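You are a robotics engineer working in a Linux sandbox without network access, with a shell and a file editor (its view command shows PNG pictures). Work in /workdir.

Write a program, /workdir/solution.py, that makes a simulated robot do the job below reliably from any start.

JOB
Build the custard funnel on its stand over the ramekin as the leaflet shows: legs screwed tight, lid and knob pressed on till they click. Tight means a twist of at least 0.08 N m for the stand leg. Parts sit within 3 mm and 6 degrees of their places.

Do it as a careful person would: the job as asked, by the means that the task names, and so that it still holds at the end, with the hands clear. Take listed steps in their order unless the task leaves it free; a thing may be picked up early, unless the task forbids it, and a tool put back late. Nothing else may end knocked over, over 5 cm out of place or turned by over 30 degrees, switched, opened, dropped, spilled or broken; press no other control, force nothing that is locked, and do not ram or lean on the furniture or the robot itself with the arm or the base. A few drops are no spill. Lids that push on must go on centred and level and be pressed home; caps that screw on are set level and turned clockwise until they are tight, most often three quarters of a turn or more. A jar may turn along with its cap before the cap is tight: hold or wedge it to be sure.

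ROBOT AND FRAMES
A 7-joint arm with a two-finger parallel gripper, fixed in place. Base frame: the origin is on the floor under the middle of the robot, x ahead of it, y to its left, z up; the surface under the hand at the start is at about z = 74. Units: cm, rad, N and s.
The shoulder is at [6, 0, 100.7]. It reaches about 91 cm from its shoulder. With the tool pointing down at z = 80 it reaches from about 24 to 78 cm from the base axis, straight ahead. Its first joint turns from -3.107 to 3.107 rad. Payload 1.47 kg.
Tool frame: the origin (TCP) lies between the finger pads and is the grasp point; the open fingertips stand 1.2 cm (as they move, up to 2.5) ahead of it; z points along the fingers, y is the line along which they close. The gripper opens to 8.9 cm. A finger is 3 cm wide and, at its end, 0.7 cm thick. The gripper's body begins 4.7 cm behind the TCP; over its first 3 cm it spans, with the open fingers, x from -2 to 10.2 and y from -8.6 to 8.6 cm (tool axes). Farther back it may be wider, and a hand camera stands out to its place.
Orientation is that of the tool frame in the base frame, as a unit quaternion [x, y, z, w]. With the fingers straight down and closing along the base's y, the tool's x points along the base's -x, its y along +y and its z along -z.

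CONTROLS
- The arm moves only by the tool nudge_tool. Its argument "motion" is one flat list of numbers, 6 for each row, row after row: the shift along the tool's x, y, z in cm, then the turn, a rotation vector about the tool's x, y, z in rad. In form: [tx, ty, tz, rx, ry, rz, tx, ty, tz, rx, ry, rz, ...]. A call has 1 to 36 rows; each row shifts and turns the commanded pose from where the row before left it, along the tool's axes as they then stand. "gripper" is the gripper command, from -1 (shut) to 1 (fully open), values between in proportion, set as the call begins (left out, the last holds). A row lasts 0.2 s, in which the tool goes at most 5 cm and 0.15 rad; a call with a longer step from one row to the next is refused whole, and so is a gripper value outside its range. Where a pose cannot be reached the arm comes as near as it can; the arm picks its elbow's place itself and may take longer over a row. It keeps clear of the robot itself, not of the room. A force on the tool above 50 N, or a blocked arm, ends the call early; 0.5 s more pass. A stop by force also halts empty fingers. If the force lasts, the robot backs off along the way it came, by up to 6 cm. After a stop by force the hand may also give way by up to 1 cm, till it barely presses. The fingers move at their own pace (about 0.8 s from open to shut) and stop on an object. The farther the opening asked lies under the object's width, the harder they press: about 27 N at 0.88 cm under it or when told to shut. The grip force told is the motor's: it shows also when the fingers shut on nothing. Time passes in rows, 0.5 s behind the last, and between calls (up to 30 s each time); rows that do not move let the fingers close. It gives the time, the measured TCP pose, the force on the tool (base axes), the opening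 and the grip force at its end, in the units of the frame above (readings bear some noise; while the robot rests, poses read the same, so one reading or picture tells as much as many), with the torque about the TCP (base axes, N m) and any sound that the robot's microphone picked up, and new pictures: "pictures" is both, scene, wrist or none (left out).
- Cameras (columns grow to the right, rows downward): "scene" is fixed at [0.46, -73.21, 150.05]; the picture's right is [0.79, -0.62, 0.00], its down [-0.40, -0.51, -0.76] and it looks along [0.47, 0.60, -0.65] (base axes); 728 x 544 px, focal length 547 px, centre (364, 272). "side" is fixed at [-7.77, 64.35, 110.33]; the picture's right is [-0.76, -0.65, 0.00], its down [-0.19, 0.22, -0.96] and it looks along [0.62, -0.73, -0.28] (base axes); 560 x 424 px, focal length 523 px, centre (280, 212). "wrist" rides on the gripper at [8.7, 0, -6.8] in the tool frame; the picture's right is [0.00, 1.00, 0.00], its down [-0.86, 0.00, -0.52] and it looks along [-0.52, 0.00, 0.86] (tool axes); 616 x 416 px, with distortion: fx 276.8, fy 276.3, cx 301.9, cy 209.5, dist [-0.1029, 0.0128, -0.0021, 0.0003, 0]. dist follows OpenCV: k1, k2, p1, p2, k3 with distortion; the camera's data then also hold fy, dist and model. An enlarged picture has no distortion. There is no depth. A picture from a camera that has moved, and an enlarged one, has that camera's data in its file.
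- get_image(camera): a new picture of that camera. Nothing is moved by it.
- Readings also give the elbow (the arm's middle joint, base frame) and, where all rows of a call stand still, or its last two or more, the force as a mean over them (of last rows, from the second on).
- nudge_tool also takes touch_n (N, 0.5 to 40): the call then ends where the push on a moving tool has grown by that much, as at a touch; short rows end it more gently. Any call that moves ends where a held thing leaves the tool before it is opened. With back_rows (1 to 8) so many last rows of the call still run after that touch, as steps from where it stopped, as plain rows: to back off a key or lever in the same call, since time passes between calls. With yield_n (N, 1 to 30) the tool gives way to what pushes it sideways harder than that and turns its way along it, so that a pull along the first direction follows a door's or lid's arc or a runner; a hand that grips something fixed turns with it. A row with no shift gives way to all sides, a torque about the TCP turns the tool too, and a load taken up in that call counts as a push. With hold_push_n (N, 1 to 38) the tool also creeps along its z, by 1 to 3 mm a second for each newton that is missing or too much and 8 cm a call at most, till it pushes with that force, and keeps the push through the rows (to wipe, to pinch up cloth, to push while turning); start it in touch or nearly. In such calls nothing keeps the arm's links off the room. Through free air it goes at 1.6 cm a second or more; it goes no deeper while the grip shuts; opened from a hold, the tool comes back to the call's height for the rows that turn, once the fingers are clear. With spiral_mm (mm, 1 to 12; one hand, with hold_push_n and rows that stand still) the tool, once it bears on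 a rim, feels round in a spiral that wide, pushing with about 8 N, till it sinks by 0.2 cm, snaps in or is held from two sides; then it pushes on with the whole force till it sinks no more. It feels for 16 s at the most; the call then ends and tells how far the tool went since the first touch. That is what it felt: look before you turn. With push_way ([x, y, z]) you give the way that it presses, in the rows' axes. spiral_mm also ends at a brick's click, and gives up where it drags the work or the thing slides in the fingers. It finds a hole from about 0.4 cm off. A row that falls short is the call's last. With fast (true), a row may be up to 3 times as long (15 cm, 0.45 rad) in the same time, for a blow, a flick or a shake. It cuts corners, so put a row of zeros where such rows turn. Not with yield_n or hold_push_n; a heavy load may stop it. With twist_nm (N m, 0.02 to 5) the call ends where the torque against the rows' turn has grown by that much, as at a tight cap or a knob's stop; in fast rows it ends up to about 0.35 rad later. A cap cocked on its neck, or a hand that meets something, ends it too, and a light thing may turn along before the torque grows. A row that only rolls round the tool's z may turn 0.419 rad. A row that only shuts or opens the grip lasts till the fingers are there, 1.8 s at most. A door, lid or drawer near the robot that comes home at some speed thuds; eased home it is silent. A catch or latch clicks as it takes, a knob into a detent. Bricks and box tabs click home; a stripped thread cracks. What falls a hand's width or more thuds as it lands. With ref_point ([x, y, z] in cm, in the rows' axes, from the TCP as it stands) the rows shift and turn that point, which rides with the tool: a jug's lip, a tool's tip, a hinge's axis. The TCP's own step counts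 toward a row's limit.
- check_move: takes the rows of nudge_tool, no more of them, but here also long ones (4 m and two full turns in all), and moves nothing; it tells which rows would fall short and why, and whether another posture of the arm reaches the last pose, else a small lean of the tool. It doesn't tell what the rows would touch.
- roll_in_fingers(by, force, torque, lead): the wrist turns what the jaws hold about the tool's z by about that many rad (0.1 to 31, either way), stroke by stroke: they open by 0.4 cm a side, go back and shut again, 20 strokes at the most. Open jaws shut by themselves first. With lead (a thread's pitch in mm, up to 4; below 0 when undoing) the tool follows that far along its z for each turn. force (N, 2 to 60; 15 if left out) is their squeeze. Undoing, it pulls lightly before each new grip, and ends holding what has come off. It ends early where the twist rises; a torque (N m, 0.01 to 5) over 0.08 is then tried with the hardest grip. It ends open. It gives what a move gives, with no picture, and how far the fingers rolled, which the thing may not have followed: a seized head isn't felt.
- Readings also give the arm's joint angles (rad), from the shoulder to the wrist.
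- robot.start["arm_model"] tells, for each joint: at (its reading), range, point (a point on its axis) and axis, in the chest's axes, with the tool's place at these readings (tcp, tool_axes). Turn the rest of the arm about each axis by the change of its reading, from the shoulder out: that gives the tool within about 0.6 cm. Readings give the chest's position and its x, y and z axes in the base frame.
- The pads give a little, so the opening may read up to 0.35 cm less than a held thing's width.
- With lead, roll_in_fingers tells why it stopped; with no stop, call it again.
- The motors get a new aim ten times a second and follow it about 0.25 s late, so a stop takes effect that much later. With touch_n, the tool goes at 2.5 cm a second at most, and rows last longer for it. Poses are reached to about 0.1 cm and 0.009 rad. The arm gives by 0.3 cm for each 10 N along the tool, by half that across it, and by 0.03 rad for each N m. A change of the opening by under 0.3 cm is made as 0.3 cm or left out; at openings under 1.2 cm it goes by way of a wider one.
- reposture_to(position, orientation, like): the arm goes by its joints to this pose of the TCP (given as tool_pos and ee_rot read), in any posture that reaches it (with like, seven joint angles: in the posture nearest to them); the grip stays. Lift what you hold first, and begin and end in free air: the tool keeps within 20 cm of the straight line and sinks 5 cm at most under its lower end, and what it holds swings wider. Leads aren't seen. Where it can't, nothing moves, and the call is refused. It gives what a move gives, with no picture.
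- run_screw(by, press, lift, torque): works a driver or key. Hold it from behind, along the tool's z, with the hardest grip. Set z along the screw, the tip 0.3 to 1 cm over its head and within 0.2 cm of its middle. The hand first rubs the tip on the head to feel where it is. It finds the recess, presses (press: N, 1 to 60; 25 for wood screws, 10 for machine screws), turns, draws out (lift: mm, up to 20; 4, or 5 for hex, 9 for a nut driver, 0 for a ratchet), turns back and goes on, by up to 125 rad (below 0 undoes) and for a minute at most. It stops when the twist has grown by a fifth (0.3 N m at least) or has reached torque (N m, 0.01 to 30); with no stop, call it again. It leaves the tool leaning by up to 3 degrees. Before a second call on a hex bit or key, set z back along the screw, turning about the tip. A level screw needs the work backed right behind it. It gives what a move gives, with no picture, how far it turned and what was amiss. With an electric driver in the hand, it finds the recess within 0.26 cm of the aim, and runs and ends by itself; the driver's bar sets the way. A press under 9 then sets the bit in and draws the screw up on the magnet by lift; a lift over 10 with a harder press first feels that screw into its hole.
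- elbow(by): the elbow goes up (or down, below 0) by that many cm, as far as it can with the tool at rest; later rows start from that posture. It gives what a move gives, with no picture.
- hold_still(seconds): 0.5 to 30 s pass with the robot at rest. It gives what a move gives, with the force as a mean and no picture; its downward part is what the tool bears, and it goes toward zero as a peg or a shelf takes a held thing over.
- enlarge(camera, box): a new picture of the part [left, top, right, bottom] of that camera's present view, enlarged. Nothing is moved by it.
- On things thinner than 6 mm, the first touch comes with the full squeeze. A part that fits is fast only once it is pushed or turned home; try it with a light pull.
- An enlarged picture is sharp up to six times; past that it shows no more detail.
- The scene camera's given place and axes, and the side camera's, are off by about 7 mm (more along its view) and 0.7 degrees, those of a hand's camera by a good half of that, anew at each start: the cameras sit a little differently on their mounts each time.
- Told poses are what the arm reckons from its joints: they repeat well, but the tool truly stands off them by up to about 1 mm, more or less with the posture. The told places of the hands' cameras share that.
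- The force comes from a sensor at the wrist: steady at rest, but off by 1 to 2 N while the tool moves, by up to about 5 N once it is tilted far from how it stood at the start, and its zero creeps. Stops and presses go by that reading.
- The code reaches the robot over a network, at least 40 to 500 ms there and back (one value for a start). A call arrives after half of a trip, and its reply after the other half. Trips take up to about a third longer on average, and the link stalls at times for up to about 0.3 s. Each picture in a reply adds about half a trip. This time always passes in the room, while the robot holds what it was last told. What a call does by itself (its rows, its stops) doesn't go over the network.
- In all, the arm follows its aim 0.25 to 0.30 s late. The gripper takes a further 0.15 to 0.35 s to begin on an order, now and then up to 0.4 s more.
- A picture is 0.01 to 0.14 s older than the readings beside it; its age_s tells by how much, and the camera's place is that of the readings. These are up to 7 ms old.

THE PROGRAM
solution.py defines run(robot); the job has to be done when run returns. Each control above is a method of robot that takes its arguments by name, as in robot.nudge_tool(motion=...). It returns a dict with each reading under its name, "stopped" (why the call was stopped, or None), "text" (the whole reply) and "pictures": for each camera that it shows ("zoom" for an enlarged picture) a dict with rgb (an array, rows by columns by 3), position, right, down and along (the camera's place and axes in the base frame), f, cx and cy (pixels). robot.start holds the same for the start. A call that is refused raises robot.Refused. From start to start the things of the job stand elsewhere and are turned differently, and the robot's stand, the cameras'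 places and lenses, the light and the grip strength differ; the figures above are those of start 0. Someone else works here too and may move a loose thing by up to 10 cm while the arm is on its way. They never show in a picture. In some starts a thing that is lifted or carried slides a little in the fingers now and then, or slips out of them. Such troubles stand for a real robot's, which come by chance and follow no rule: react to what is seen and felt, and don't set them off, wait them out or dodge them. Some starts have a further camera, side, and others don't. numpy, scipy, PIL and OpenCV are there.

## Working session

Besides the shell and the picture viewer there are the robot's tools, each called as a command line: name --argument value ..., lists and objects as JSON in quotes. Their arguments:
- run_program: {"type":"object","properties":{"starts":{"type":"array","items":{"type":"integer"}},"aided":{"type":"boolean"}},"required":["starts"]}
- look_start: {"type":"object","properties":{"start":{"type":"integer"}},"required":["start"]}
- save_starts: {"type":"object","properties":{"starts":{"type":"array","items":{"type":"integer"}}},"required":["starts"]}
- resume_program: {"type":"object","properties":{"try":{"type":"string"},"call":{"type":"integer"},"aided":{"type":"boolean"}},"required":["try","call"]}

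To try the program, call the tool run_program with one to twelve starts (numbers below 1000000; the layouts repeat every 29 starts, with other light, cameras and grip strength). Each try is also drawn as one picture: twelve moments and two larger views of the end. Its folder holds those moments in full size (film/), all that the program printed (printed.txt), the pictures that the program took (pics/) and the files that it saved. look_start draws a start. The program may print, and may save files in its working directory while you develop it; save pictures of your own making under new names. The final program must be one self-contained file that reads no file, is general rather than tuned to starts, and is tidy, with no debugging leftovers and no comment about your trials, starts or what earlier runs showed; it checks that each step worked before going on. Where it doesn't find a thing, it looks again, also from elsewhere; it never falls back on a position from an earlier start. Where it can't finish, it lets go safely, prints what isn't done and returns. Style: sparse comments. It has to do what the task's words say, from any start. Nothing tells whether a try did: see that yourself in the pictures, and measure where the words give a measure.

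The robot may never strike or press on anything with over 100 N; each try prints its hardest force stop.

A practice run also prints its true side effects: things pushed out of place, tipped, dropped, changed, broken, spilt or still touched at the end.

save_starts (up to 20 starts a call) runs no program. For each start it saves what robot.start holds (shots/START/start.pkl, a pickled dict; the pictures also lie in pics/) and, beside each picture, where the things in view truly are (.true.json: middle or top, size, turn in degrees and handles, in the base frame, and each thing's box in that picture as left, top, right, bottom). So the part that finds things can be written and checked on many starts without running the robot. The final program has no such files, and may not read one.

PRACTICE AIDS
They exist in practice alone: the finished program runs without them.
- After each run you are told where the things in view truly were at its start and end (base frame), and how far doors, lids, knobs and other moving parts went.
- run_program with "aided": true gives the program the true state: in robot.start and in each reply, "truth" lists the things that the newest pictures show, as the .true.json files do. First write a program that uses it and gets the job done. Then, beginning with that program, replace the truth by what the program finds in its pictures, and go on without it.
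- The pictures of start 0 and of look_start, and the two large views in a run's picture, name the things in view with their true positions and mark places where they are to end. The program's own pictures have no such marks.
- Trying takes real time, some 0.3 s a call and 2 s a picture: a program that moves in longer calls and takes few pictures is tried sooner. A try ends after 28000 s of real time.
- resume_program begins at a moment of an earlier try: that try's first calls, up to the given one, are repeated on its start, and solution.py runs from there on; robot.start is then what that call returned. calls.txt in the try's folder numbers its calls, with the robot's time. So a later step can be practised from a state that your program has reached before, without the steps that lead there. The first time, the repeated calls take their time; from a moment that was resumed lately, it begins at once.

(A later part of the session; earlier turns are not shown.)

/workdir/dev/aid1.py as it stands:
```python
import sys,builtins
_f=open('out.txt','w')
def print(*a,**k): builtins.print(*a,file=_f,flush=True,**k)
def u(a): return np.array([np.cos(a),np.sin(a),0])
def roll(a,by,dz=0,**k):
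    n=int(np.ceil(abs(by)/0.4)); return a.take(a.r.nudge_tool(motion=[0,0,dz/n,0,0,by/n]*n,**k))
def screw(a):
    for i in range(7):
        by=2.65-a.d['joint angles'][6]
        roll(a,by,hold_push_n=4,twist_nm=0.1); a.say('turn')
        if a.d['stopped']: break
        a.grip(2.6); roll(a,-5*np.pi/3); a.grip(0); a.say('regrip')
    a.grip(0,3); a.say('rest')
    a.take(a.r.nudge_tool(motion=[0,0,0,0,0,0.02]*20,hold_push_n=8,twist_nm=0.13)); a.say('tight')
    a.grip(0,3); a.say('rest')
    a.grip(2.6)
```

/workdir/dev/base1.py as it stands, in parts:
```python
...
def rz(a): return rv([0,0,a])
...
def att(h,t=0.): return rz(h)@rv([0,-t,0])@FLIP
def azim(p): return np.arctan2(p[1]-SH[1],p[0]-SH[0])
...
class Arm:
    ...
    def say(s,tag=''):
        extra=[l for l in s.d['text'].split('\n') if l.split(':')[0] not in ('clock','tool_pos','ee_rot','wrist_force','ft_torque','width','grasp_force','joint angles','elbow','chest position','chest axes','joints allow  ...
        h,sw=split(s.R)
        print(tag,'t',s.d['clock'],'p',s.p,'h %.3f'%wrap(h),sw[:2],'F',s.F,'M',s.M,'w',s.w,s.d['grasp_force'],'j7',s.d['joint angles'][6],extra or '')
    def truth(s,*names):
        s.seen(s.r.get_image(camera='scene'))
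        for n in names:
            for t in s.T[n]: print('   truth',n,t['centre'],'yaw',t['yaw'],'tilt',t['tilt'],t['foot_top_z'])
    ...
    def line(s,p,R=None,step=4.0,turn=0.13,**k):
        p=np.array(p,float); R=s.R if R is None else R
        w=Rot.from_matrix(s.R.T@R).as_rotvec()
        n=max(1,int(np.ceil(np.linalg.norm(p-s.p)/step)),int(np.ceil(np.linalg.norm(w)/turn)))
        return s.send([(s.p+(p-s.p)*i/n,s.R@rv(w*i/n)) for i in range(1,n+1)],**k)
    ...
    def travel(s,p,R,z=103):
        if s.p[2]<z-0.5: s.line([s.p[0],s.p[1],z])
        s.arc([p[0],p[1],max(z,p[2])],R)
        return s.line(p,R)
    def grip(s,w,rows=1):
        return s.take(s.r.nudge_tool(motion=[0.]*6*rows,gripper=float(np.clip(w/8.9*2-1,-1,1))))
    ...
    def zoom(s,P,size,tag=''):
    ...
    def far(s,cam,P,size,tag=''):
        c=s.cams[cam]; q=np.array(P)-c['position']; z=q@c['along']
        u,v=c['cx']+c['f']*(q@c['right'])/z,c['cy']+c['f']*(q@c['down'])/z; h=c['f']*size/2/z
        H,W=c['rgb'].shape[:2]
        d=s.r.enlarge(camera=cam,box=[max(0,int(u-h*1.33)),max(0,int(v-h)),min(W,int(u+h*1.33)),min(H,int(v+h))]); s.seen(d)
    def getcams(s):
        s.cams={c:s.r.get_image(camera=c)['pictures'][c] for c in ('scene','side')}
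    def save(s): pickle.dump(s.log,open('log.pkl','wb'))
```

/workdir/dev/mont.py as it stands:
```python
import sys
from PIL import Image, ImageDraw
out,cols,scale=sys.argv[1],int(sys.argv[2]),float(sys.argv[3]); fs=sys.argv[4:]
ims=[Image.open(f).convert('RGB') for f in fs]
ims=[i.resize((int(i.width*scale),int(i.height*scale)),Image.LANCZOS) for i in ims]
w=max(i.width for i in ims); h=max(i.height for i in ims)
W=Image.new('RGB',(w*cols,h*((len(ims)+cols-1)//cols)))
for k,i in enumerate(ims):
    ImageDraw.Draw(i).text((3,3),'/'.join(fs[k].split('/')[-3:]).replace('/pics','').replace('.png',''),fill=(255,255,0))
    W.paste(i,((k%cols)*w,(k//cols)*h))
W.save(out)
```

```bash
cd /workdir; cat runs/007_start0/calls.txt | tail -13; cut -c1-260 runs/008_start0/out.txt;  python3 dev/mont.py pics/m.png 4 0.7 $(ls runs/008_start0/pics/*_zoom.png); tail -1 runs/008_start0/calls.txt
```

```text
43 54.5 s nudge_tool
44 54.5 s get_image
45 54.7 s get_image
46 55.9 s nudge_tool
47 58.0 s nudge_tool
48 58.0 s get_image
49 61.5 s nudge_tool
50 61.5 s get_image
51 121.7 s roll_in_fingers
52 121.8 s get_image
53 155.7 s roll_in_fingers
54 155.8 s get_image
55 155.9 s enlarge
over t 174.6 p [43.58 -5.24 90.87] h 2.362 [-0.001  0.002] F [-0.8  0.3 -0.9] M [-0.05 -0.1   0.  ] w 1.39 27.6 j7 -2.471 
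touch t 176.9 p [43.6  -5.27 89.44] h 2.362 [-0.001  0.002] F [-0.1  0.6  0.4] M [-0.08  0.   -0.01] w 1.39 26.9 j7 -2.473 ["stopped in row 9: the force on the tool changed by as much as was asked; the commanded pose now lies on the row's line, as far along as
turn t 180.6 p [43.6  -5.27 89.33] h -2.765 [0. 0.] F [-0.6 -0.1  2.9] M [-0.03 -0.07  0.02] w 1.39 26.7 j7 2.557 
regrip t 187.3 p [43.58 -5.28 89.24] h 2.475 [-0.003  0.001] F [0.  0.5 0.1] M [-0.02 -0.05 -0.01] w 1.39 27.1 j7 -2.573 ['mean force: [-0.29, 0.32, 0.11]']
turn t 191.0 p [43.6  -5.32 89.15] h -2.753 [-0.002  0.   ] F [-1.8  0.3  5. ] M [ 0.   -0.02  0.  ] w 1.39 26.7 j7 2.557 
regrip t 197.5 p [43.56 -5.24 88.98] h 2.488 [0. 0.] F [-0.4  0.1 -0.2] M [-0.04 -0.06 -0.01] w 1.39 26.7 j7 -2.574 ['mean force: [-0.4, 0.31, -0.11]']
turn t 201.3 p [43.55 -5.28 88.88] h -2.741 [ 0.002 -0.002] F [-3.7 -1.4  5.6] M [-0.01  0.02  0.  ] w 1.39 26.9 j7 2.56 
regrip t 207.8 p [43.59 -5.25 88.75] h 2.501 [-0.004 -0.001] F [-0.3 -0.2  0. ] M [-0.06  0.   -0.01] w 1.39 26.7 j7 -2.587 ['mean force: [-0.26, -0.03, 0.08]']
turn t 211.5 p [43.58 -5.3  88.59] h -2.743 [ 0.002 -0.002] F [-2.9 -0.1  4.7] M [ 0.05 -0.07  0.01] w 1.39 27.4 j7 2.566 
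regrip t 217.9 p [43.56 -5.26 88.37] h 2.497 [-0.004  0.001] F [-0.5  0.1  0.1] M [-0.05 -0.07 -0.01] w 1.39 26.8 j7 -2.581 ['mean force: [-0.51, 0.14, 0.12]']
turn t 221.3 p [43.6  -5.34 88.29] h -1.738 [ 0.    -0.003] F [-0.2  0.2  0.3] M [-0.05 -0.04 -0.13] w 1.39 27.4 j7 1.583 ['stopped in row 13: the torque grew by the amount asked; the commanded pose is now the measured one']
rest t 222.5 p [43.6  -5.33 88.29] h -1.736 [ 0.    -0.003] F [-0.2  0.1  0. ] M [-0.04 -0.05 -0.13] w 1.39 26.8 j7 1.583 ['mean force: [-0.19, 0.17, 0.06]']
tight t 223.6 p [43.61 -5.34 88.29] h -1.751 [ 0.    -0.003] F [-1.3  0.4  0.8] M [-0.07 -0.04 -0.13] w 1.39 26.8 j7 1.595 ['stopped in row 3: the torque grew by the amount asked; the commanded pose is now the measured one']
rest t 224.8 p [43.61 -5.34 88.29] h -1.749 [ 0.    -0.003] F [-1.   0.2  0.3] M [-0.05 -0.07 -0.09] w 1.39 26.7 j7 1.593 ['mean force: [-0.9, 0.3, 0.35]']
   truth stand leg [43.6, -5.3, 83.1] yaw 49.0 tilt 0 [75.4, 90.8]
   truth stand leg [56.4, 25.9, 82.7] yaw -87.0 tilt 0 [75.0, 90.4]
   truth stand leg [54.3, -9.3, 83.1] yaw -87.0 tilt 0 [75.4, 90.8]
   truth stand foot [47.8, -10.4, 75.1] yaw -80.0 tilt 0 [74.0, 76.2]
over t 243.8 p [ 45.53 -16.61  90.72] h 2.104 [-0.001  0.006] F [-0.6  0.3 -0.7] M [-0.06 -0.1  -0.01] w 1.39 27.1 j7 -2.499 
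touch t 246.4 p [ 45.48 -16.58  89.42] h 2.104 [-0.     0.004] F [-0.2 -0.3  0.2] M [ 0.01 -0.02 -0.02] w 1.39 26.8 j7 -2.499 ["stopped in row 10: the force on the tool changed by as much as was asked; the commanded pose now lies on the row's line, as far alon
turn t 250.0 p [ 45.51 -16.53  89.32] h -3.044 [0.002 0.002] F [ 1.8 -2.2  0.9] M [ 0.11 -0.05  0.  ] w 1.39 27.6 j7 2.648 
regrip t 257.0 p [ 45.45 -16.54  89.15] h 2.197 [-0.004  0.003] F [-0.3  0.3  0.1] M [-0.05 -0.06 -0.02] w 1.39 26.9 j7 -2.592 ['mean force: [-0.43, 0.24, 0.09]']
turn t 260.7 p [ 45.48 -16.55  89.05] h -3.054 [0. 0.] F [-3.6  0.   4.1] M [-0.04 -0.15  0.  ] w 1.39 26.9 j7 2.658 
regrip t 267.4 p [ 45.46 -16.51  88.92] h 2.190 [-0.001  0.006] F [-0.5  0.1  0.1] M [-0.02 -0.08 -0.01] w 1.39 26.4 j7 -2.576 ['mean force: [-0.52, 0.11, 0.11]']
turn t 271.1 p [ 45.47 -16.58  88.8 ] h -3.040 [0.    0.002] F [-1.8  0.4  4.6] M [-0.07  0.13  0.  ] w 1.39 26.5 j7 2.642 
regrip t 277.6 p [ 45.43 -16.49  88.67] h 2.204 [-0.006  0.004] F [-0.6 -0.4  0. ] M [ 0.02 -0.05 -0.02] w 1.39 26.7 j7 -2.594 ['mean force: [-0.5, -0.3, 0.14]']
turn t 281.3 p [ 45.45 -16.57  88.59] h -3.044 [ 0.002 -0.   ] F [-3.8 -0.2  4.7] M [-0.01 -0.01  0.  ] w 1.39 26.9 j7 2.653 
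regrip t 287.6 p [ 45.48 -16.55  88.41] h 2.195 [-0.004 -0.   ] F [-0.4 -0.1  0.4] M [-0.04 -0.03 -0.01] w 1.39 27.5 j7 -2.592 ['mean force: [-0.38, 0.06, 0.14]']
turn t 290.9 p [ 45.49 -16.54  88.3 ] h -1.932 [ 0.002 -0.004] F [-0.2 -0.1  0.5] M [-0.02  0.   -0.14] w 1.39 27.4 j7 1.543 ['stopped in row 13: the torque grew by the amount asked; the commanded pose is now the measured one']
rest t 292.1 p [ 45.5  -16.55  88.3 ] h -1.929 [ 0.002 -0.004] F [-0.4 -0.1  0.1] M [ 0.01 -0.01 -0.09] w 1.39 27.6 j7 1.541 ['mean force: [-0.31, -0.09, 0.21]']
tight t 293.5 p [ 45.51 -16.55  88.3 ] h -1.967 [ 0.001 -0.003] F [-0.7  0.1  0.3] M [ 0.01 -0.04 -0.11] w 1.39 27.3 j7 1.578 ['stopped in row 3: the torque grew by the amount asked; the commanded pose is now the measured one']
rest t 294.7 p [ 45.51 -16.55  88.3 ] h -1.965 [-0.001 -0.004] F [-0.7  0.   0.1] M [ 0.01 -0.03 -0.07] w 1.39 26.8 j7 1.578 ['mean force: [-0.77, 0.09, 0.1]']
   truth stand leg [43.6, -5.3, 83.1] yaw 49.0 tilt 0 [75.4, 90.8]
   truth stand leg [45.5, -16.6, 83.1] yaw 37.0 tilt 0 [75.4, 90.8]
   truth stand leg [54.3, -9.3, 83.1] yaw -87.0 tilt 0 [75.4, 90.8]
   truth stand foot [47.8, -10.4, 75.1] yaw -81.0 tilt 0 [74.0, 76.2]
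at ring t 306.8 p [42.12 31.51 77.93] h 0.048 [-0.002 -0.004] F [-0.3  0.1  0.1] M [-0.03 -0.03 -0.02] w 3.2 0.0 j7 0.815 
shut t 308.3 p [42.15 31.33 77.92] h 0.044 [-0.004 -0.004] F [ 0.1 -4.   0.6] M [ 0.01 -0.07 -0.05] w 1.39 26.9 j7 0.817 ['mean force: [-0.12, -2.46, 0.55]']
lift t 311.1 p [42.12 31.5  82.93] h 0.046 [-0.    -0.004] F [-0.4 -0.2 -1.5] M [ 0.09 -0.06 -0.02] w 1.39 26.9 j7 0.763 ['mean force: [-0.5, -0.11, -1.34]']
   truth stand ring [43.3, 26.7, 81.3] yaw -77.0 tilt 0 [80.9, 81.7]
over t 316.7 p [46.14 -5.81 94.13] h 0.150 [-0.    -0.006] F [-0.4  0.  -1.2] M [ 0.05 -0.06 -0.02] w 1.39 27.2 j7 -0.278 
touch t 318.9 p [46.07 -5.72 92.51] h 0.150 [-0.006 -0.006] F [-0.4  0.3 -1.2] M [ 0.01 -0.05 -0.01] w 1.39 26.5 j7 -0.269 ["stopped in row 8: the force on the tool changed by as much as was asked; the commanded pose now lies on the row's line, as far along as
   truth stand ring [47.8, -10.4, 91.1] yaw -71.0 tilt 3 [90.4, 91.8]
   truth stand ring [47.7, -10.4, 90.3] yaw -70.0 tilt 8 [88.6, 92.1]
at funnel t 328.8 p [45.24 11.78 87.13] h -1.565 [-0.001  0.004] F [-0.2  0.1 -0.1] M [-0.01 -0.04  0.  ] w 2.99 0.0 j7 1.829 
shut t 330.2 p [45.26 11.8  87.27] h -1.565 [0.    0.003] F [-2.1  0.   2.7] M [ 0.02 -0.09 -0.03] w 0.51 26.2 j7 1.829 ['mean force: [-1.22, 0.01, 1.51]']
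lift t 333.4 p [45.27 11.76 94.11] h -1.565 [-0.004  0.004] F [-0.1  0.1 -2. ] M [-0.01  0.06 -0.01] w 0.51 26.6 j7 1.799 ['mean force: [-0.14, 0.16, -2.02]']
   truth steel funnel [49.5, 11.7, 87.6] yaw -88.0 tilt 0 [81.9, 93.2]
over t 338.6 p [ 43.6  -10.26  96.03] h -1.557 [-0.007  0.004] F [-1.1  1.4 -2.3] M [0.04 0.09 0.05] w 0.51 26.1 j7 1.295 
touch t 342.1 p [ 43.6  -10.4   91.98] h -1.559 [-0.004  0.001] F [-0.6  0.4 -1.6] M [-0.06 -0.01 -0.01] w 0.51 26.2 j7 1.293 
   truth steel funnel [47.7, -10.4, 85.4] yaw -88.0 tilt 1 [79.8, 91.1]
   truth steel funnel [49.0, -10.5, 81.7] yaw -89.0 tilt 22 [74.6, 88.9]
shut t 354.1 p [ 56.78 -27.5   89.85] h 1.002 [-0.001 -0.002] F [-0.3  0.  -0.2] M [ 0.   -0.05 -0.01] w 0.61 26.1 j7 -1.536 ['mean force: [-0.33, -0.04, -0.21]']
lift t 357.3 p [ 56.79 -27.51  95.86] h 1.002 [-0.001 -0.002] F [-0.1 -0.1 -0.2] M [ 0.01 -0.01 -0.02] w 0.61 26.0 j7 -1.529 ['mean force: [-0.08, -0.12, -0.25]']
   truth plunger [56.8, -27.5, 88.4] yaw -90.0 tilt 0 [81.0, 95.9]
touch t 367.2 p [ 47.8  -10.44  94.92] h 1.002 [0.001 0.006] F [-0.4  0.  -0.5] M [-0.01 -0.06  0.  ] w 0.61 26.4 j7 -1.239 
   truth plunger [47.8, -10.5, 87.5] yaw -90.0 tilt 1 [80.1, 95.0]
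   truth plunger [47.8, -10.5, 83.6] yaw -87.0 tilt 25 [76.4, 90.7]
   truth plunger [47.8, -10.5, 83.6] yaw -87.0 tilt 25 [76.4, 90.7]
   truth plunger [47.8, -10.5, 83.6] yaw -87.0 tilt 25 [76.4, 90.7]
182 371.7 s enlarge
```

```bash
cd /workdir; ls runs/008_start0/pics/ | grep zoom.png | tr '\n' ' '; python3 dev/mont.py pics/m.png 3 0.8 $(ls runs/008_start0/pics/*_zoom.png | head -6); grep -n "" runs/008_start0/calls.txt | awk '$2>294 && $2<312' | cut -d: -f2 | tr '\n' ';'; python3 - <<'E'
import pickle
for l in pickle.load(open('/workdir/runs/008_start0/log.pkl','rb'))[:1]:
    print([(t['name'],t['centre'],t['yaw'],t['tilt']) for t in l['truth']])
E
```

```text
157_zoom.png 161_zoom.png 174_zoom.png 178_zoom.png 191_zoom.png 192_zoom.png 196_zoom.png 205_zoom.png 206_zoom.png 121 294.7 s nudge_tool;122 295.9 s nudge_tool;123 296.0 s get_image;124 297.3 s nudge_tool;125 298.5 s nudge_tool;126 302.5 s nudge_tool;127 304.2 s nudge_tool;128 306.8 s nudge_tool;129 308.3 s nudge_tool;130 309.9 s nudge_tool;131 311.1 s nudge_tool;132 311.2 s get_image;133 311.4 s enlarge;[('stand foot', [47.8, -10.4, 75.1], -81.0, 0), ('orange ramekin', [47.8, -10.4, 77.6], 160.0, 0), ('stand ring', [43.3, 26.7, 81.3], -77.0, 0), ('steel funnel', [49.5, 11.8, 80.8], -87.0, 0), ('plunger', [56.8, -27.5, 82.4], -90.0, 0), ('strainer disc', [30.6, -27.1, 76.6], 51.0, 0), ('coil spring', [51.9, -48.8, 76.5], 110.0, 0), ('spring collar', [56.8, -40.5, 76.1], -90.0, 0), ('finger bar', [48.3, -38.5, 76.2], -90.0, 0), ('stand leg', [43.6, -5.3, 83.1], 49.0, 0), ('stand leg', [45.5, -16.6, 83.1], 37.0, 0), ('stand leg', [54.3, -9.3, 83.1], -87.0, 0), ('funnel lid', [44.3, -53.8, 76.1], 7.0, 11), ('plunger knob', [41.1, -35.0, 76.4], -78.0, 0), ('funnel stand board', [45.1, 20.4, 76.7], -87.0, 0)]
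```

View /workdir/pics/m.png

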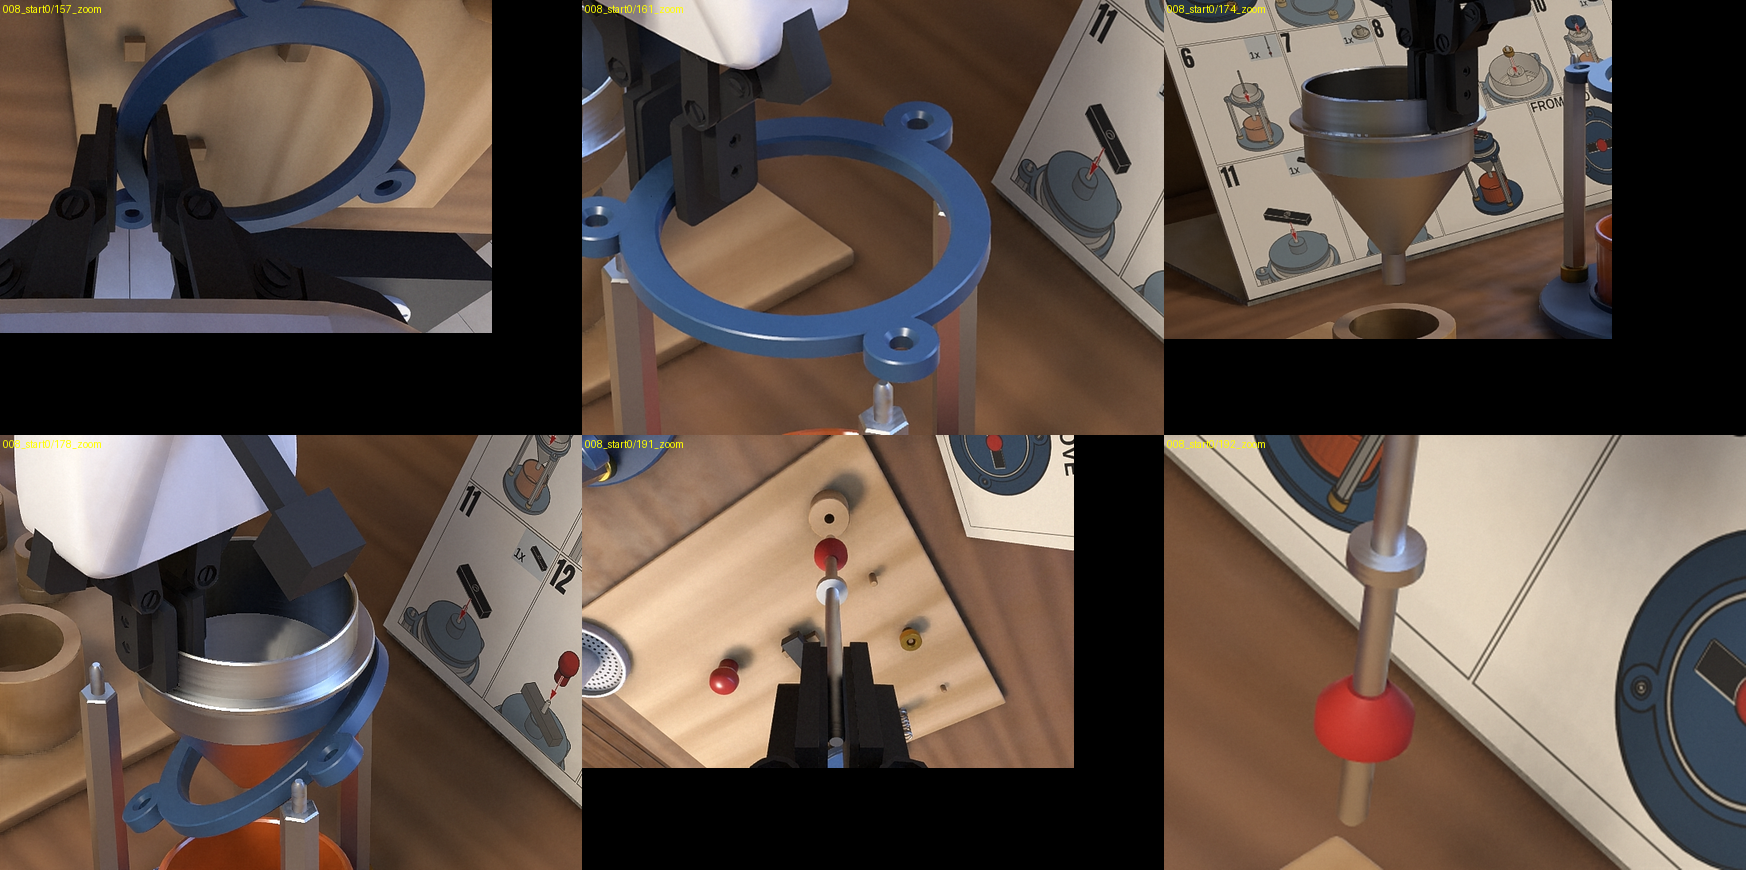

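```bash
cd /workdir; cat dev/base1.py dev/aid1.py > solution.py; cat >> solution.py <<'E'
def run(robot):
    a=Arm(robot); a.getcams(); a.truth(); T=a.T
    F=np.array([47.78,-10.4,74]); fy=np.radians(9.2)
    G=T['stand ring'][0]; C=np.array(G['centre']); gy=np.radians(G['yaw']+90)
    d=gy+2*np.pi/3
    a.grip(5)
    g=C+6.0*u(d); g[2]=77.8
    a.travel(g+[0,0,5],att(d-np.pi/2),100); a.line(g,step=1.5,touch_n=6); a.say('at ring'); a.grip(0); a.say('shut')
    a.line(a.p+[0,0,5],step=1); a.grip(0,3); a.say('lift'); a.truth('stand ring'); a.zoom(a.p+[3,-4,-2],15,'ringheld')
    off=a.R.T@(np.array(T['stand ring'][0]['centre'])-a.p); R=rz(fy-np.radians(T['stand ring'][0]['yaw']+90))@a.R
    p=np.array([F[0],F[1],92.5])-R@off
    a.travel(p,R,98); a.say('over')
    a.line(p-[0,0,4],step=0.3,touch_n=4); a.say('touch'); a.truth('stand ring'); a.grip(5); a.truth('stand ring')
    # funnel
    C=np.array(T['steel funnel'][0]['centre']); g=C+4.23*u(np.pi); g[2]=87.1
    a.line(a.p+[0,0,8]); a.zoom(F+[0,0,16],15,'ringon'); a.grip(3)
    a.travel(g+[0,0,5],att(-np.pi/2),100); a.line(g,step=1.5,touch_n=6); a.say('at funnel'); a.grip(0); a.say('shut')
    a.line(a.p+[0,0,7],step=1); a.grip(0,3); a.say('lift'); a.truth('steel funnel');  a.zoom(a.p+[4,0,-3],14,'funnelheld')
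    off=a.R.T@(np.array(T['steel funnel'][0]['centre'])-a.p); R=a.R
    p=np.array([F[0],F[1],89.5])-R@off
    a.travel(p,R,106); a.say('over')
    a.line(p-[0,0,4],step=0.3,touch_n=4); a.say('touch'); a.truth('steel funnel'); a.grip(3); a.truth('steel funnel')
    # plunger
    C=np.array(T['plunger'][0]['centre']); h=azim(C)+1.5
    a.travel([C[0],C[1],95],att(h),100); a.line([C[0],C[1],89.9],step=2); a.grip(0); a.say('shut')
    a.line(a.p+[0,0,6],step=1);  a.grip(0,3); a.say('lift'); a.truth('plunger')
    a.travel([F[0],F[1],101],att(h),110); a.zoom(a.p-[0,0,8],14,'plungerheld')
    a.line([F[0],F[1],95],step=0.3,touch_n=3); a.say('touch'); a.truth('plunger'); a.grip(1.5); a.truth('plunger'); a.grip(4); a.truth('plunger')
    a.line(a.p+[0,0,6]); a.truth('plunger'); a.zoom([F[0],F[1],93],12,'plungerin'); a.far('scene',[F[0],F[1],88],26)
    # strainer
    C=np.array(T['strainer disc'][0]['centre']); h=azim(C)+1.0
    a.grip(5); a.travel([C[0],C[1],84],att(h),103); a.line([C[0],C[1],79.3],step=2); a.grip(0); a.say('shut')
    a.line(a.p+[0,0,6],step=1);  a.grip(0,3); a.say('lift'); a.truth('strainer disc'); a.far('scene',a.p-[0,0,3],10)
    off=np.array(T['strainer disc'][0]['centre'])-a.p
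    P=T['plunger'][0]; top=2*np.array(P['centre'])-[F[0],F[1],0]; top[2]=P['foot_top_z'][1]; print(top)
    a.travel(top-off+[0,0,2.5],a.R,106); a.zoom(a.p-[0,0,4],10,'strainerheld'); a.far('side',a.p-[0,0,6],12)
    a.line(a.p-[0,0,2],step=0.3,touch_n=3); a.say('in')
    a.line(np.r_[F[:2]-off[:2],a.p[2]-0.3],step=0.3); a.line(a.p-[0,0,10],step=0.4,touch_n=3); a.say('down'); a.truth('strainer disc','plunger')
    a.zoom(a.p-[0,0,2],10,'strainerdown')
    a.grip(3.4); a.truth('strainer disc','plunger'); a.line(a.p+[0,0,9]);  a.truth('strainer disc','plunger'); a.zoom([F[0],F[1],93],12,'strainerin')
    a.save()
E
```

```text
(no output)
```

resume_program --try "008_start0" --call 123 --aided true

```text
start 0: the program ran to its end; ended at 402 s after 85 calls; force stops 0; side effects: none; picture: runs/009_start0/film.png
truly, at the start (base frame, cm): stand foot middle [47.8, -10.4, 75.1], turned -81.0 degrees; orange ramekin middle [36.6, 9.4, 77.3], turned 161.0 degrees; stand ring middle [42.3, 26.3, 76.3], turned -87.0 degrees; steel funnel middle [49.6, 11.3, 80.8], turned -87.0 degrees; plunger middle [56.8, -27.5, 82.4], turned -90.0 degrees; strainer disc middle [30.6, -27.1, 76.6], turned 51.0 degrees; coil spring middle [51.9, -48.8, 76.5], turned 110.0 degrees; spring collar middle [56.8, -40.5, 76.1], turned -90.0 degrees; finger bar middle [48.3, -38.5, 76.2], turned -90.0 degrees; stand leg middle [56.1, 31.9, 82.7], turned -87.0 degrees; stand leg middle [56.4, 25.9, 82.7], turned -87.0 degrees; stand leg middle [56.7, 19.9, 82.7], turned -87.0 degrees; funnel lid middle [44.3, -53.8, 76.1], turned 7.0 degrees; plunger knob middle [41.1, -35.0, 76.4], turned -78.0 degrees; funnel stand board middle [45.2, 19.9, 76.7], turned -87.0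 degrees
truly, at the end (base frame, cm): stand foot middle [47.8, -10.4, 75.1], turned -81.0 degrees; orange ramekin middle [47.8, -10.4, 77.6], turned 160.0 degrees; stand ring middle [48.7, -10.2, 89.8], turned -81.0 degrees; steel funnel middle [47.8, -10.4, 86.6], turned -88.0 degrees; plunger middle [47.8, -10.4, 88.6], turned -89.0 degrees; strainer disc middle [47.8, -10.4, 90.0], turned 51.0 degrees; coil spring middle [51.9, -48.8, 76.5], turned 110.0 degrees; spring collar middle [56.8, -40.5, 76.1], turned -90.0 degrees; finger bar middle [48.3, -38.5, 76.2], turned -90.0 degrees; stand leg middle [43.6, -5.3, 83.1], turned 49.0 degrees; stand leg middle [45.5, -16.6, 83.1], turned 37.0 degrees; stand leg middle [54.3, -9.3, 83.1], turned -87.0 degrees; funnel lid middle [44.3, -53.8, 76.1], turned 7.0 degrees; plunger knob middle [41.1, -35.0, 76.4], turned -78.0 degrees; funnel leaflet middle [76.5, -15.4, 87.3], turned -97.0 degrees; funnel valve board middle [45.3, -38.5, 75.6], turned -90.0 degrees
```

```bash
cd /workdir; cut -c1-200 runs/009_start0/out.txt;  python3 dev/mont.py pics/m.png 4 0.7 $(ls runs/009_start0/pics/*_zoom.png); tail -1 runs/009_start0/calls.txt
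```

```text
at ring t 308.1 p [39.03 31.34 77.79] h 0.576 [0.002 0.001] F [-0.3  0.   0. ] M [ 0.01 -0.04 -0.01] w 5.0 0.0 j7 0.304 
shut t 310.1 p [39.07 31.32 77.79] h 0.576 [0.006 0.   ] F [-0.6  0.2  0. ] M [ 0.08 -0.08  0.  ] w 3.2 26.7 j7 0.3 ['mean force: [-0.56, -0.03, 0.1]']
lift t 313.0 p [38.99 31.34 82.79] h 0.576 [0. 0.] F [-0.2  0.  -1.2] M [ 0.05  0.01 -0.01] w 3.2 26.9 j7 0.255 ['mean force: [-0.2, 0.04, -1.12]']
   truth stand ring [43.3, 26.5, 81.3] yaw -79.0 tilt 0 [80.9, 81.8]
over t 318.5 p [43.68 -5.46 94.06] h 0.545 [-0.002  0.001] F [-0.5  0.1 -1. ] M [ 0.04 -0.04 -0.01] w 3.2 26.5 j7 -0.648 
touch t 320.5 p [43.7  -5.43 92.69] h 0.545 [-0.001  0.002] F [-0.7  0.3  0.5] M [ 0.01  0.   -0.01] w 3.2 27.0 j7 -0.649 ["stopped in row 7: the force on the tool changed by as much as was asked; the
   truth stand ring [47.8, -10.4, 91.3] yaw -81.0 tilt 1 [90.8, 91.8]
   truth stand ring [47.8, -10.4, 91.2] yaw -81.0 tilt 0 [90.8, 91.6]
at funnel t 332.1 p [45.29 11.32 87.09] h -1.568 [-0.006  0.   ] F [0.1 0.  0.1] M [ 0.    0.02 -0.01] w 3.03 0.1 j7 1.826 
shut t 333.6 p [45.37 11.33 87.21] h -1.568 [-0.004  0.001] F [-1.6  0.3  2.4] M [-0.03 -0.07  0.04] w 0.54 26.5 j7 1.822 ['mean force: [-1.33, 0.31, 1.66]']
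lift t 336.8 p [45.33 11.26 94.11] h -1.568 [-0.004  0.001] F [-0.7  0.  -1.7] M [ 0.   -0.03 -0.01] w 0.51 25.9 j7 1.787 ['mean force: [-0.58, 0.08, -1.78]']
   truth steel funnel [49.5, 11.2, 87.6] yaw -88.0 tilt 0 [82.0, 93.3]
over t 341.4 p [ 43.64 -10.36  96.05] h -1.568 [-0.001  0.001] F [-0.6  0.4 -1.3] M [-0.07 -0.02 -0.01] w 0.51 26.6 j7 1.3 
touch t 344.5 p [ 43.65 -10.33  93.05] h -1.568 [ 0.001 -0.001] F [-0.4  0.5  0.1] M [-0.13 -0.09  0.  ] w 0.51 26.4 j7 1.302 ["stopped in row 13: the force on the tool changed by as much as was asked
   truth steel funnel [47.9, -10.4, 86.6] yaw -88.0 tilt 0 [81.0, 92.2]
   truth steel funnel [47.8, -10.4, 86.6] yaw -88.0 tilt 0 [81.0, 92.2]
shut t 355.6 p [ 56.79 -27.44  89.87] h 1.003 [-0.003 -0.005] F [-0.3  0.1 -0.1] M [-0.01 -0.04 -0.01] w 0.61 25.4 j7 -1.534 ['mean force: [-0.29, 0.12, -0.02]']
lift t 358.7 p [ 56.76 -27.44  95.9 ] h 1.003 [-0.003 -0.005] F [-0.2  0.  -0.4] M [ 0.   -0.02 -0.01] w 0.61 26.1 j7 -1.527 ['mean force: [-0.16, 0.04, -0.45]']
   truth plunger [56.8, -27.5, 88.5] yaw -90.0 tilt 0 [81.0, 95.9]
touch t 368.1 p [ 47.87 -10.36  96.07] h 1.003 [ 0.003 -0.004] F [0.  0.1 0.4] M [-0.03 -0.07  0.  ] w 0.61 25.8 j7 -1.251 ["stopped in row 20: the force on the tool changed by as much as was asked; t
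   truth plunger [47.8, -10.4, 88.6] yaw -90.0 tilt 0 [81.2, 96.1]
   truth plunger [47.8, -10.3, 88.6] yaw -89.0 tilt 0 [81.2, 96.1]
   truth plunger [47.8, -10.3, 88.6] yaw -89.0 tilt 0 [81.2, 96.1]
   truth plunger [47.8, -10.3, 88.6] yaw -89.0 tilt 0 [81.2, 96.1]
shut t 382.1 p [ 30.54 -27.15  79.38] h 0.166 [ 0.002 -0.   ] F [-0.5  0.1  0.4] M [-0.05 -0.05 -0.01] w 3.03 26.8 j7 -1.005 ['mean force: [-0.5, 0.2, 0.33]']
lift t 386.0 p [ 30.52 -27.25  85.37] h 0.166 [ 0.002 -0.   ] F [-0.5  0.4 -0.4] M [-0.06 -0.08 -0.02] w 3.03 27.0 j7 -0.944 ['mean force: [-0.55, 0.39, -0.46]']
   truth strainer disc [30.6, -27.2, 82.5] yaw 51.0 tilt 1 [80.7, 84.3]
[ 47.82 -10.2   96.1 ]
in t 393.4 p [ 47.76 -10.33  99.38] h 0.164 [-0.002  0.002] F [-0.5  0.1 -0.2] M [-0.04 -0.08  0.  ] w 3.03 27.3 j7 -0.415 
down t 398.6 p [ 47.73 -10.4   92.89] h 0.164 [-0.002  0.002] F [0.  0.2 0.5] M [-0.03 -0.05 -0.01] w 3.03 26.9 j7 -0.412 ["stopped in row 18: the force on the tool changed by as much as was asked; th
   truth strainer disc [47.8, -10.4, 90.0] yaw 51.0 tilt 0 [88.2, 91.8]
   truth plunger [47.8, -10.4, 88.6] yaw -89.0 tilt 0 [81.2, 96.1]
   truth strainer disc [47.8, -10.4, 90.0] yaw 51.0 tilt 0 [88.2, 91.8]
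   truth plunger [47.8, -10.4, 88.6] yaw -89.0 tilt 0 [81.2, 96.1]
   truth strainer disc [47.8, -10.4, 90.0] yaw 51.0 tilt 0 [88.2, 91.8]
   truth plunger [47.8, -10.4, 88.6] yaw -89.0 tilt 0 [81.2, 96.1]
208 402.0 s enlarge
```

View /workdir/pics/m.png

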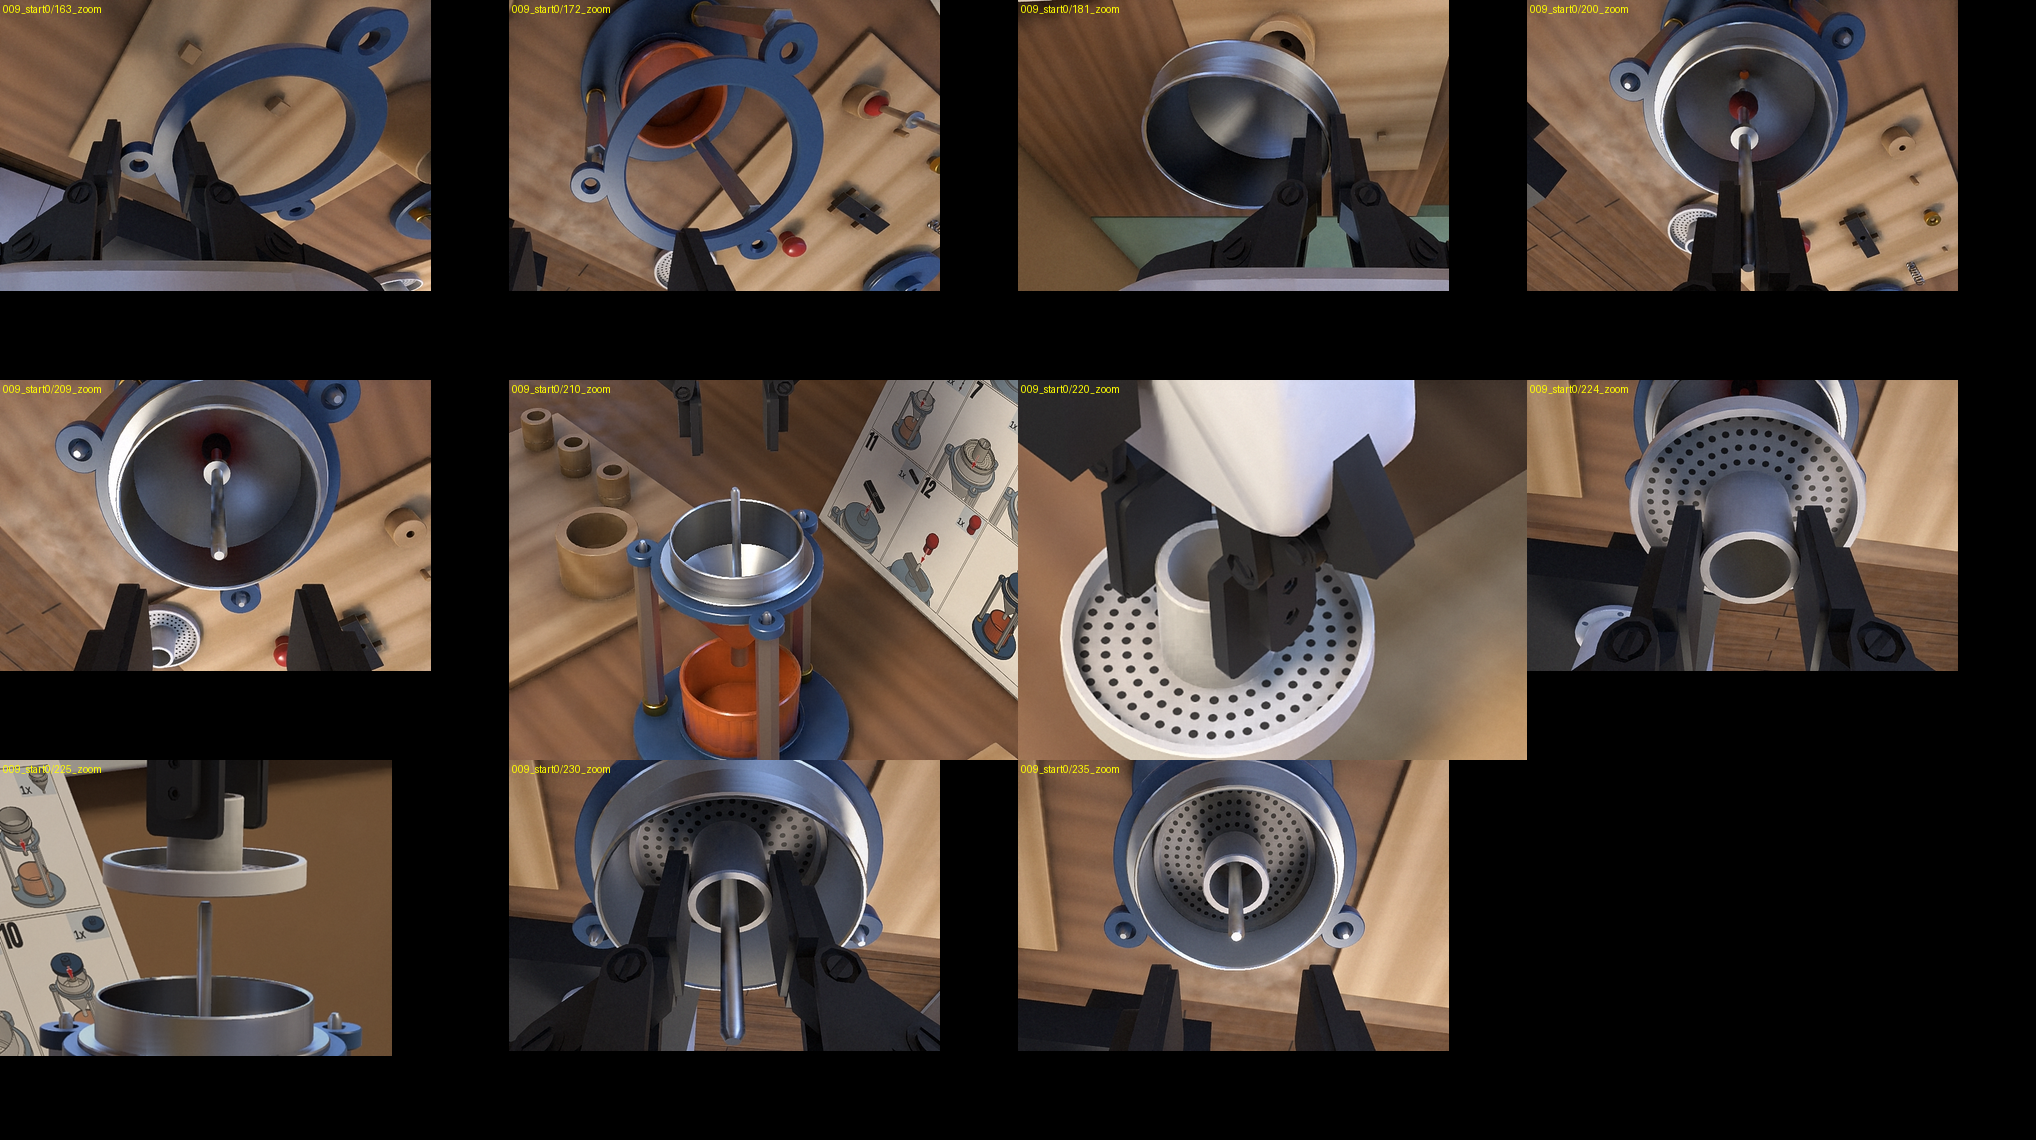

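```bash
cd /workdir; cat dev/base1.py dev/aid1.py > solution.py; cat >> solution.py <<'E'
def run(robot):
    a=Arm(robot); a.getcams(); a.truth(); T=a.T
    F=np.array([47.8,-10.38,74]); fy=np.radians(9.2)
    def pick(name,w,tipz,h):
        C=np.array(T[name][0]['centre'])
        a.grip(w); a.travel([C[0],C[1],84],att(h),102); a.zoom(C,max(T[name][0]['size'])*1.3+1,name+' lying'); a.line([C[0],C[1],tipz+2.5],step=2); a.grip(0); a.say('shut')
        a.line(a.p+[0,0,6],step=1);  a.grip(0,3); a.say('lift'); a.truth(name); a.zoom(a.p+[0,0,-2.5],max(T[name][0]['size'])*1.0+2,name+' held')
        return a.R.T@(np.array(T[name][0]['centre'])-a.p),T[name][0]['size'][2]
    def over(off,hh,R):
        p=np.array([F[0],F[1],96.6+hh/2])-R@off
        a.travel(p,R,103); a.line(p); a.say('over'); a.far('side',[F[0],F[1],96],8)
    off,hh=pick('coil spring',3,77.1,0.3)
    over(off,hh,att(0.5)); a.line([a.p[0],a.p[1],94.0],step=0.4,touch_n=3); a.say('down'); a.truth('coil spring'); a.grip(2.2); a.truth('coil spring')
    a.line(a.p+[0,0,8]); a.zoom([F[0],F[1],93],7,'spring on')
    off,hh=pick('spring collar',3.5,75.7,0.3)
    over(off,hh,att(0.5)); a.line([a.p[0],a.p[1],94.0],step=0.4,touch_n=3); a.say('down'); a.truth('spring collar'); a.grip(2.8); a.truth('spring collar','coil spring')
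    a.line(a.p+[0,0,8]); a.zoom([F[0],F[1],93],7,'collar on')
    off,hh=pick('funnel lid',4.5,76.1,0.0)
    a.far('side',a.p-[0,0,2],12)
    over(off,hh,att(0.5)); a.line([a.p[0],a.p[1],93.0],step=0.4,touch_n=3); a.say('down'); a.truth('funnel lid')
    a.line(a.p-[0,0,2],step=0.1,touch_n=25); a.say('press'); a.truth('funnel lid','spring collar','coil spring')
    a.grip(3.6); a.truth('funnel lid'); a.line(a.p+[0,0,8]); a.zoom([F[0],F[1],93],12,'lid on'); a.far('side',[F[0],F[1],92],12)
    off,hh=pick('finger bar',3.5,75.75,np.pi/2)
    over(off,hh,att(fy+np.pi/2)); a.line([a.p[0],a.p[1],94.0],step=0.4,touch_n=3); a.say('down'); a.truth('finger bar'); a.grip(2.8); a.truth('finger bar')
    a.line(a.p+[0,0,6]); a.zoom([F[0],F[1],95],7,'bar on')
    off,hh=pick('plunger knob',4.5,75.9,0.0)
    over(off,hh,att(0.5)); a.line([a.p[0],a.p[1],94.0],step=0.3,touch_n=3); a.say('down'); a.truth('plunger knob')
    a.line(a.p-[0,0,2],step=0.1,touch_n=25); a.say('press'); a.truth('plunger knob')
    a.grip(3.8); a.line(a.p+[0,0,6]); a.truth('plunger knob','finger bar','plunger','funnel lid'); a.zoom([F[0],F[1],95],9,'knob on'); a.far('side',[F[0],F[1],94],10)
    a.save()
E
```

```text
(no output)
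```

resume_program --try "009_start0" --call 208 --aided true

```text
start 0: the program ran to its end; ended at 532 s after 115 calls; force stops 0; side effects: none; picture: runs/010_start0/film.png
truly, at the start (base frame, cm): stand foot middle [47.8, -10.4, 75.1], turned -81.0 degrees; orange ramekin middle [36.6, 9.4, 77.3], turned 161.0 degrees; stand ring middle [42.3, 26.3, 76.3], turned -87.0 degrees; steel funnel middle [49.6, 11.3, 80.8], turned -87.0 degrees; plunger middle [56.8, -27.5, 82.4], turned -90.0 degrees; strainer disc middle [30.6, -27.1, 76.6], turned 51.0 degrees; coil spring middle [51.9, -48.8, 76.5], turned 110.0 degrees; spring collar middle [56.8, -40.5, 76.1], turned -90.0 degrees; finger bar middle [48.3, -38.5, 76.2], turned -90.0 degrees; stand leg middle [56.1, 31.9, 82.7], turned -87.0 degrees; stand leg middle [56.4, 25.9, 82.7], turned -87.0 degrees; stand leg middle [56.7, 19.9, 82.7], turned -87.0 degrees; funnel lid middle [44.3, -53.8, 76.1], turned 7.0 degrees; plunger knob middle [41.1, -35.0, 76.4], turned -78.0 degrees; funnel stand board middle [45.2, 19.9, 76.7], turned -87.0 degrees
truly, at the end (base frame, cm): stand foot middle [47.8, -10.4, 75.1], turned -81.0 degrees; orange ramekin middle [47.8, -10.4, 77.6], turned 160.0 degrees; stand ring middle [48.7, -10.2, 89.8], turned -80.0 degrees; steel funnel middle [47.8, -10.4, 86.6], turned -88.0 degrees; plunger middle [47.8, -10.4, 88.6], turned -87.0 degrees; strainer disc middle [47.8, -10.4, 90.0], turned 47.0 degrees; coil spring middle [47.8, -10.5, 89.6], turned 129.0 degrees; spring collar middle [47.9, -10.4, 91.6], turned -86.0 degrees; finger bar middle [47.9, -10.4, 94.4], turned -81.0 degrees; stand leg middle [43.6, -5.3, 83.1], turned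 49.0 degrees; stand leg middle [45.5, -16.6, 83.1], turned 37.0 degrees; stand leg middle [54.3, -9.3, 83.1], turned -87.0 degrees; funnel lid middle [47.8, -10.4, 92.7], turned 41.0 degrees; plunger knob middle [47.9, -10.4, 96.4], turned -49.0 degrees; funnel leaflet middle [76.5, -15.4, 87.3], turned -97.0 degrees; funnel valve board middle [45.3, -38.5, 75.6], turned -90.0 degrees
```

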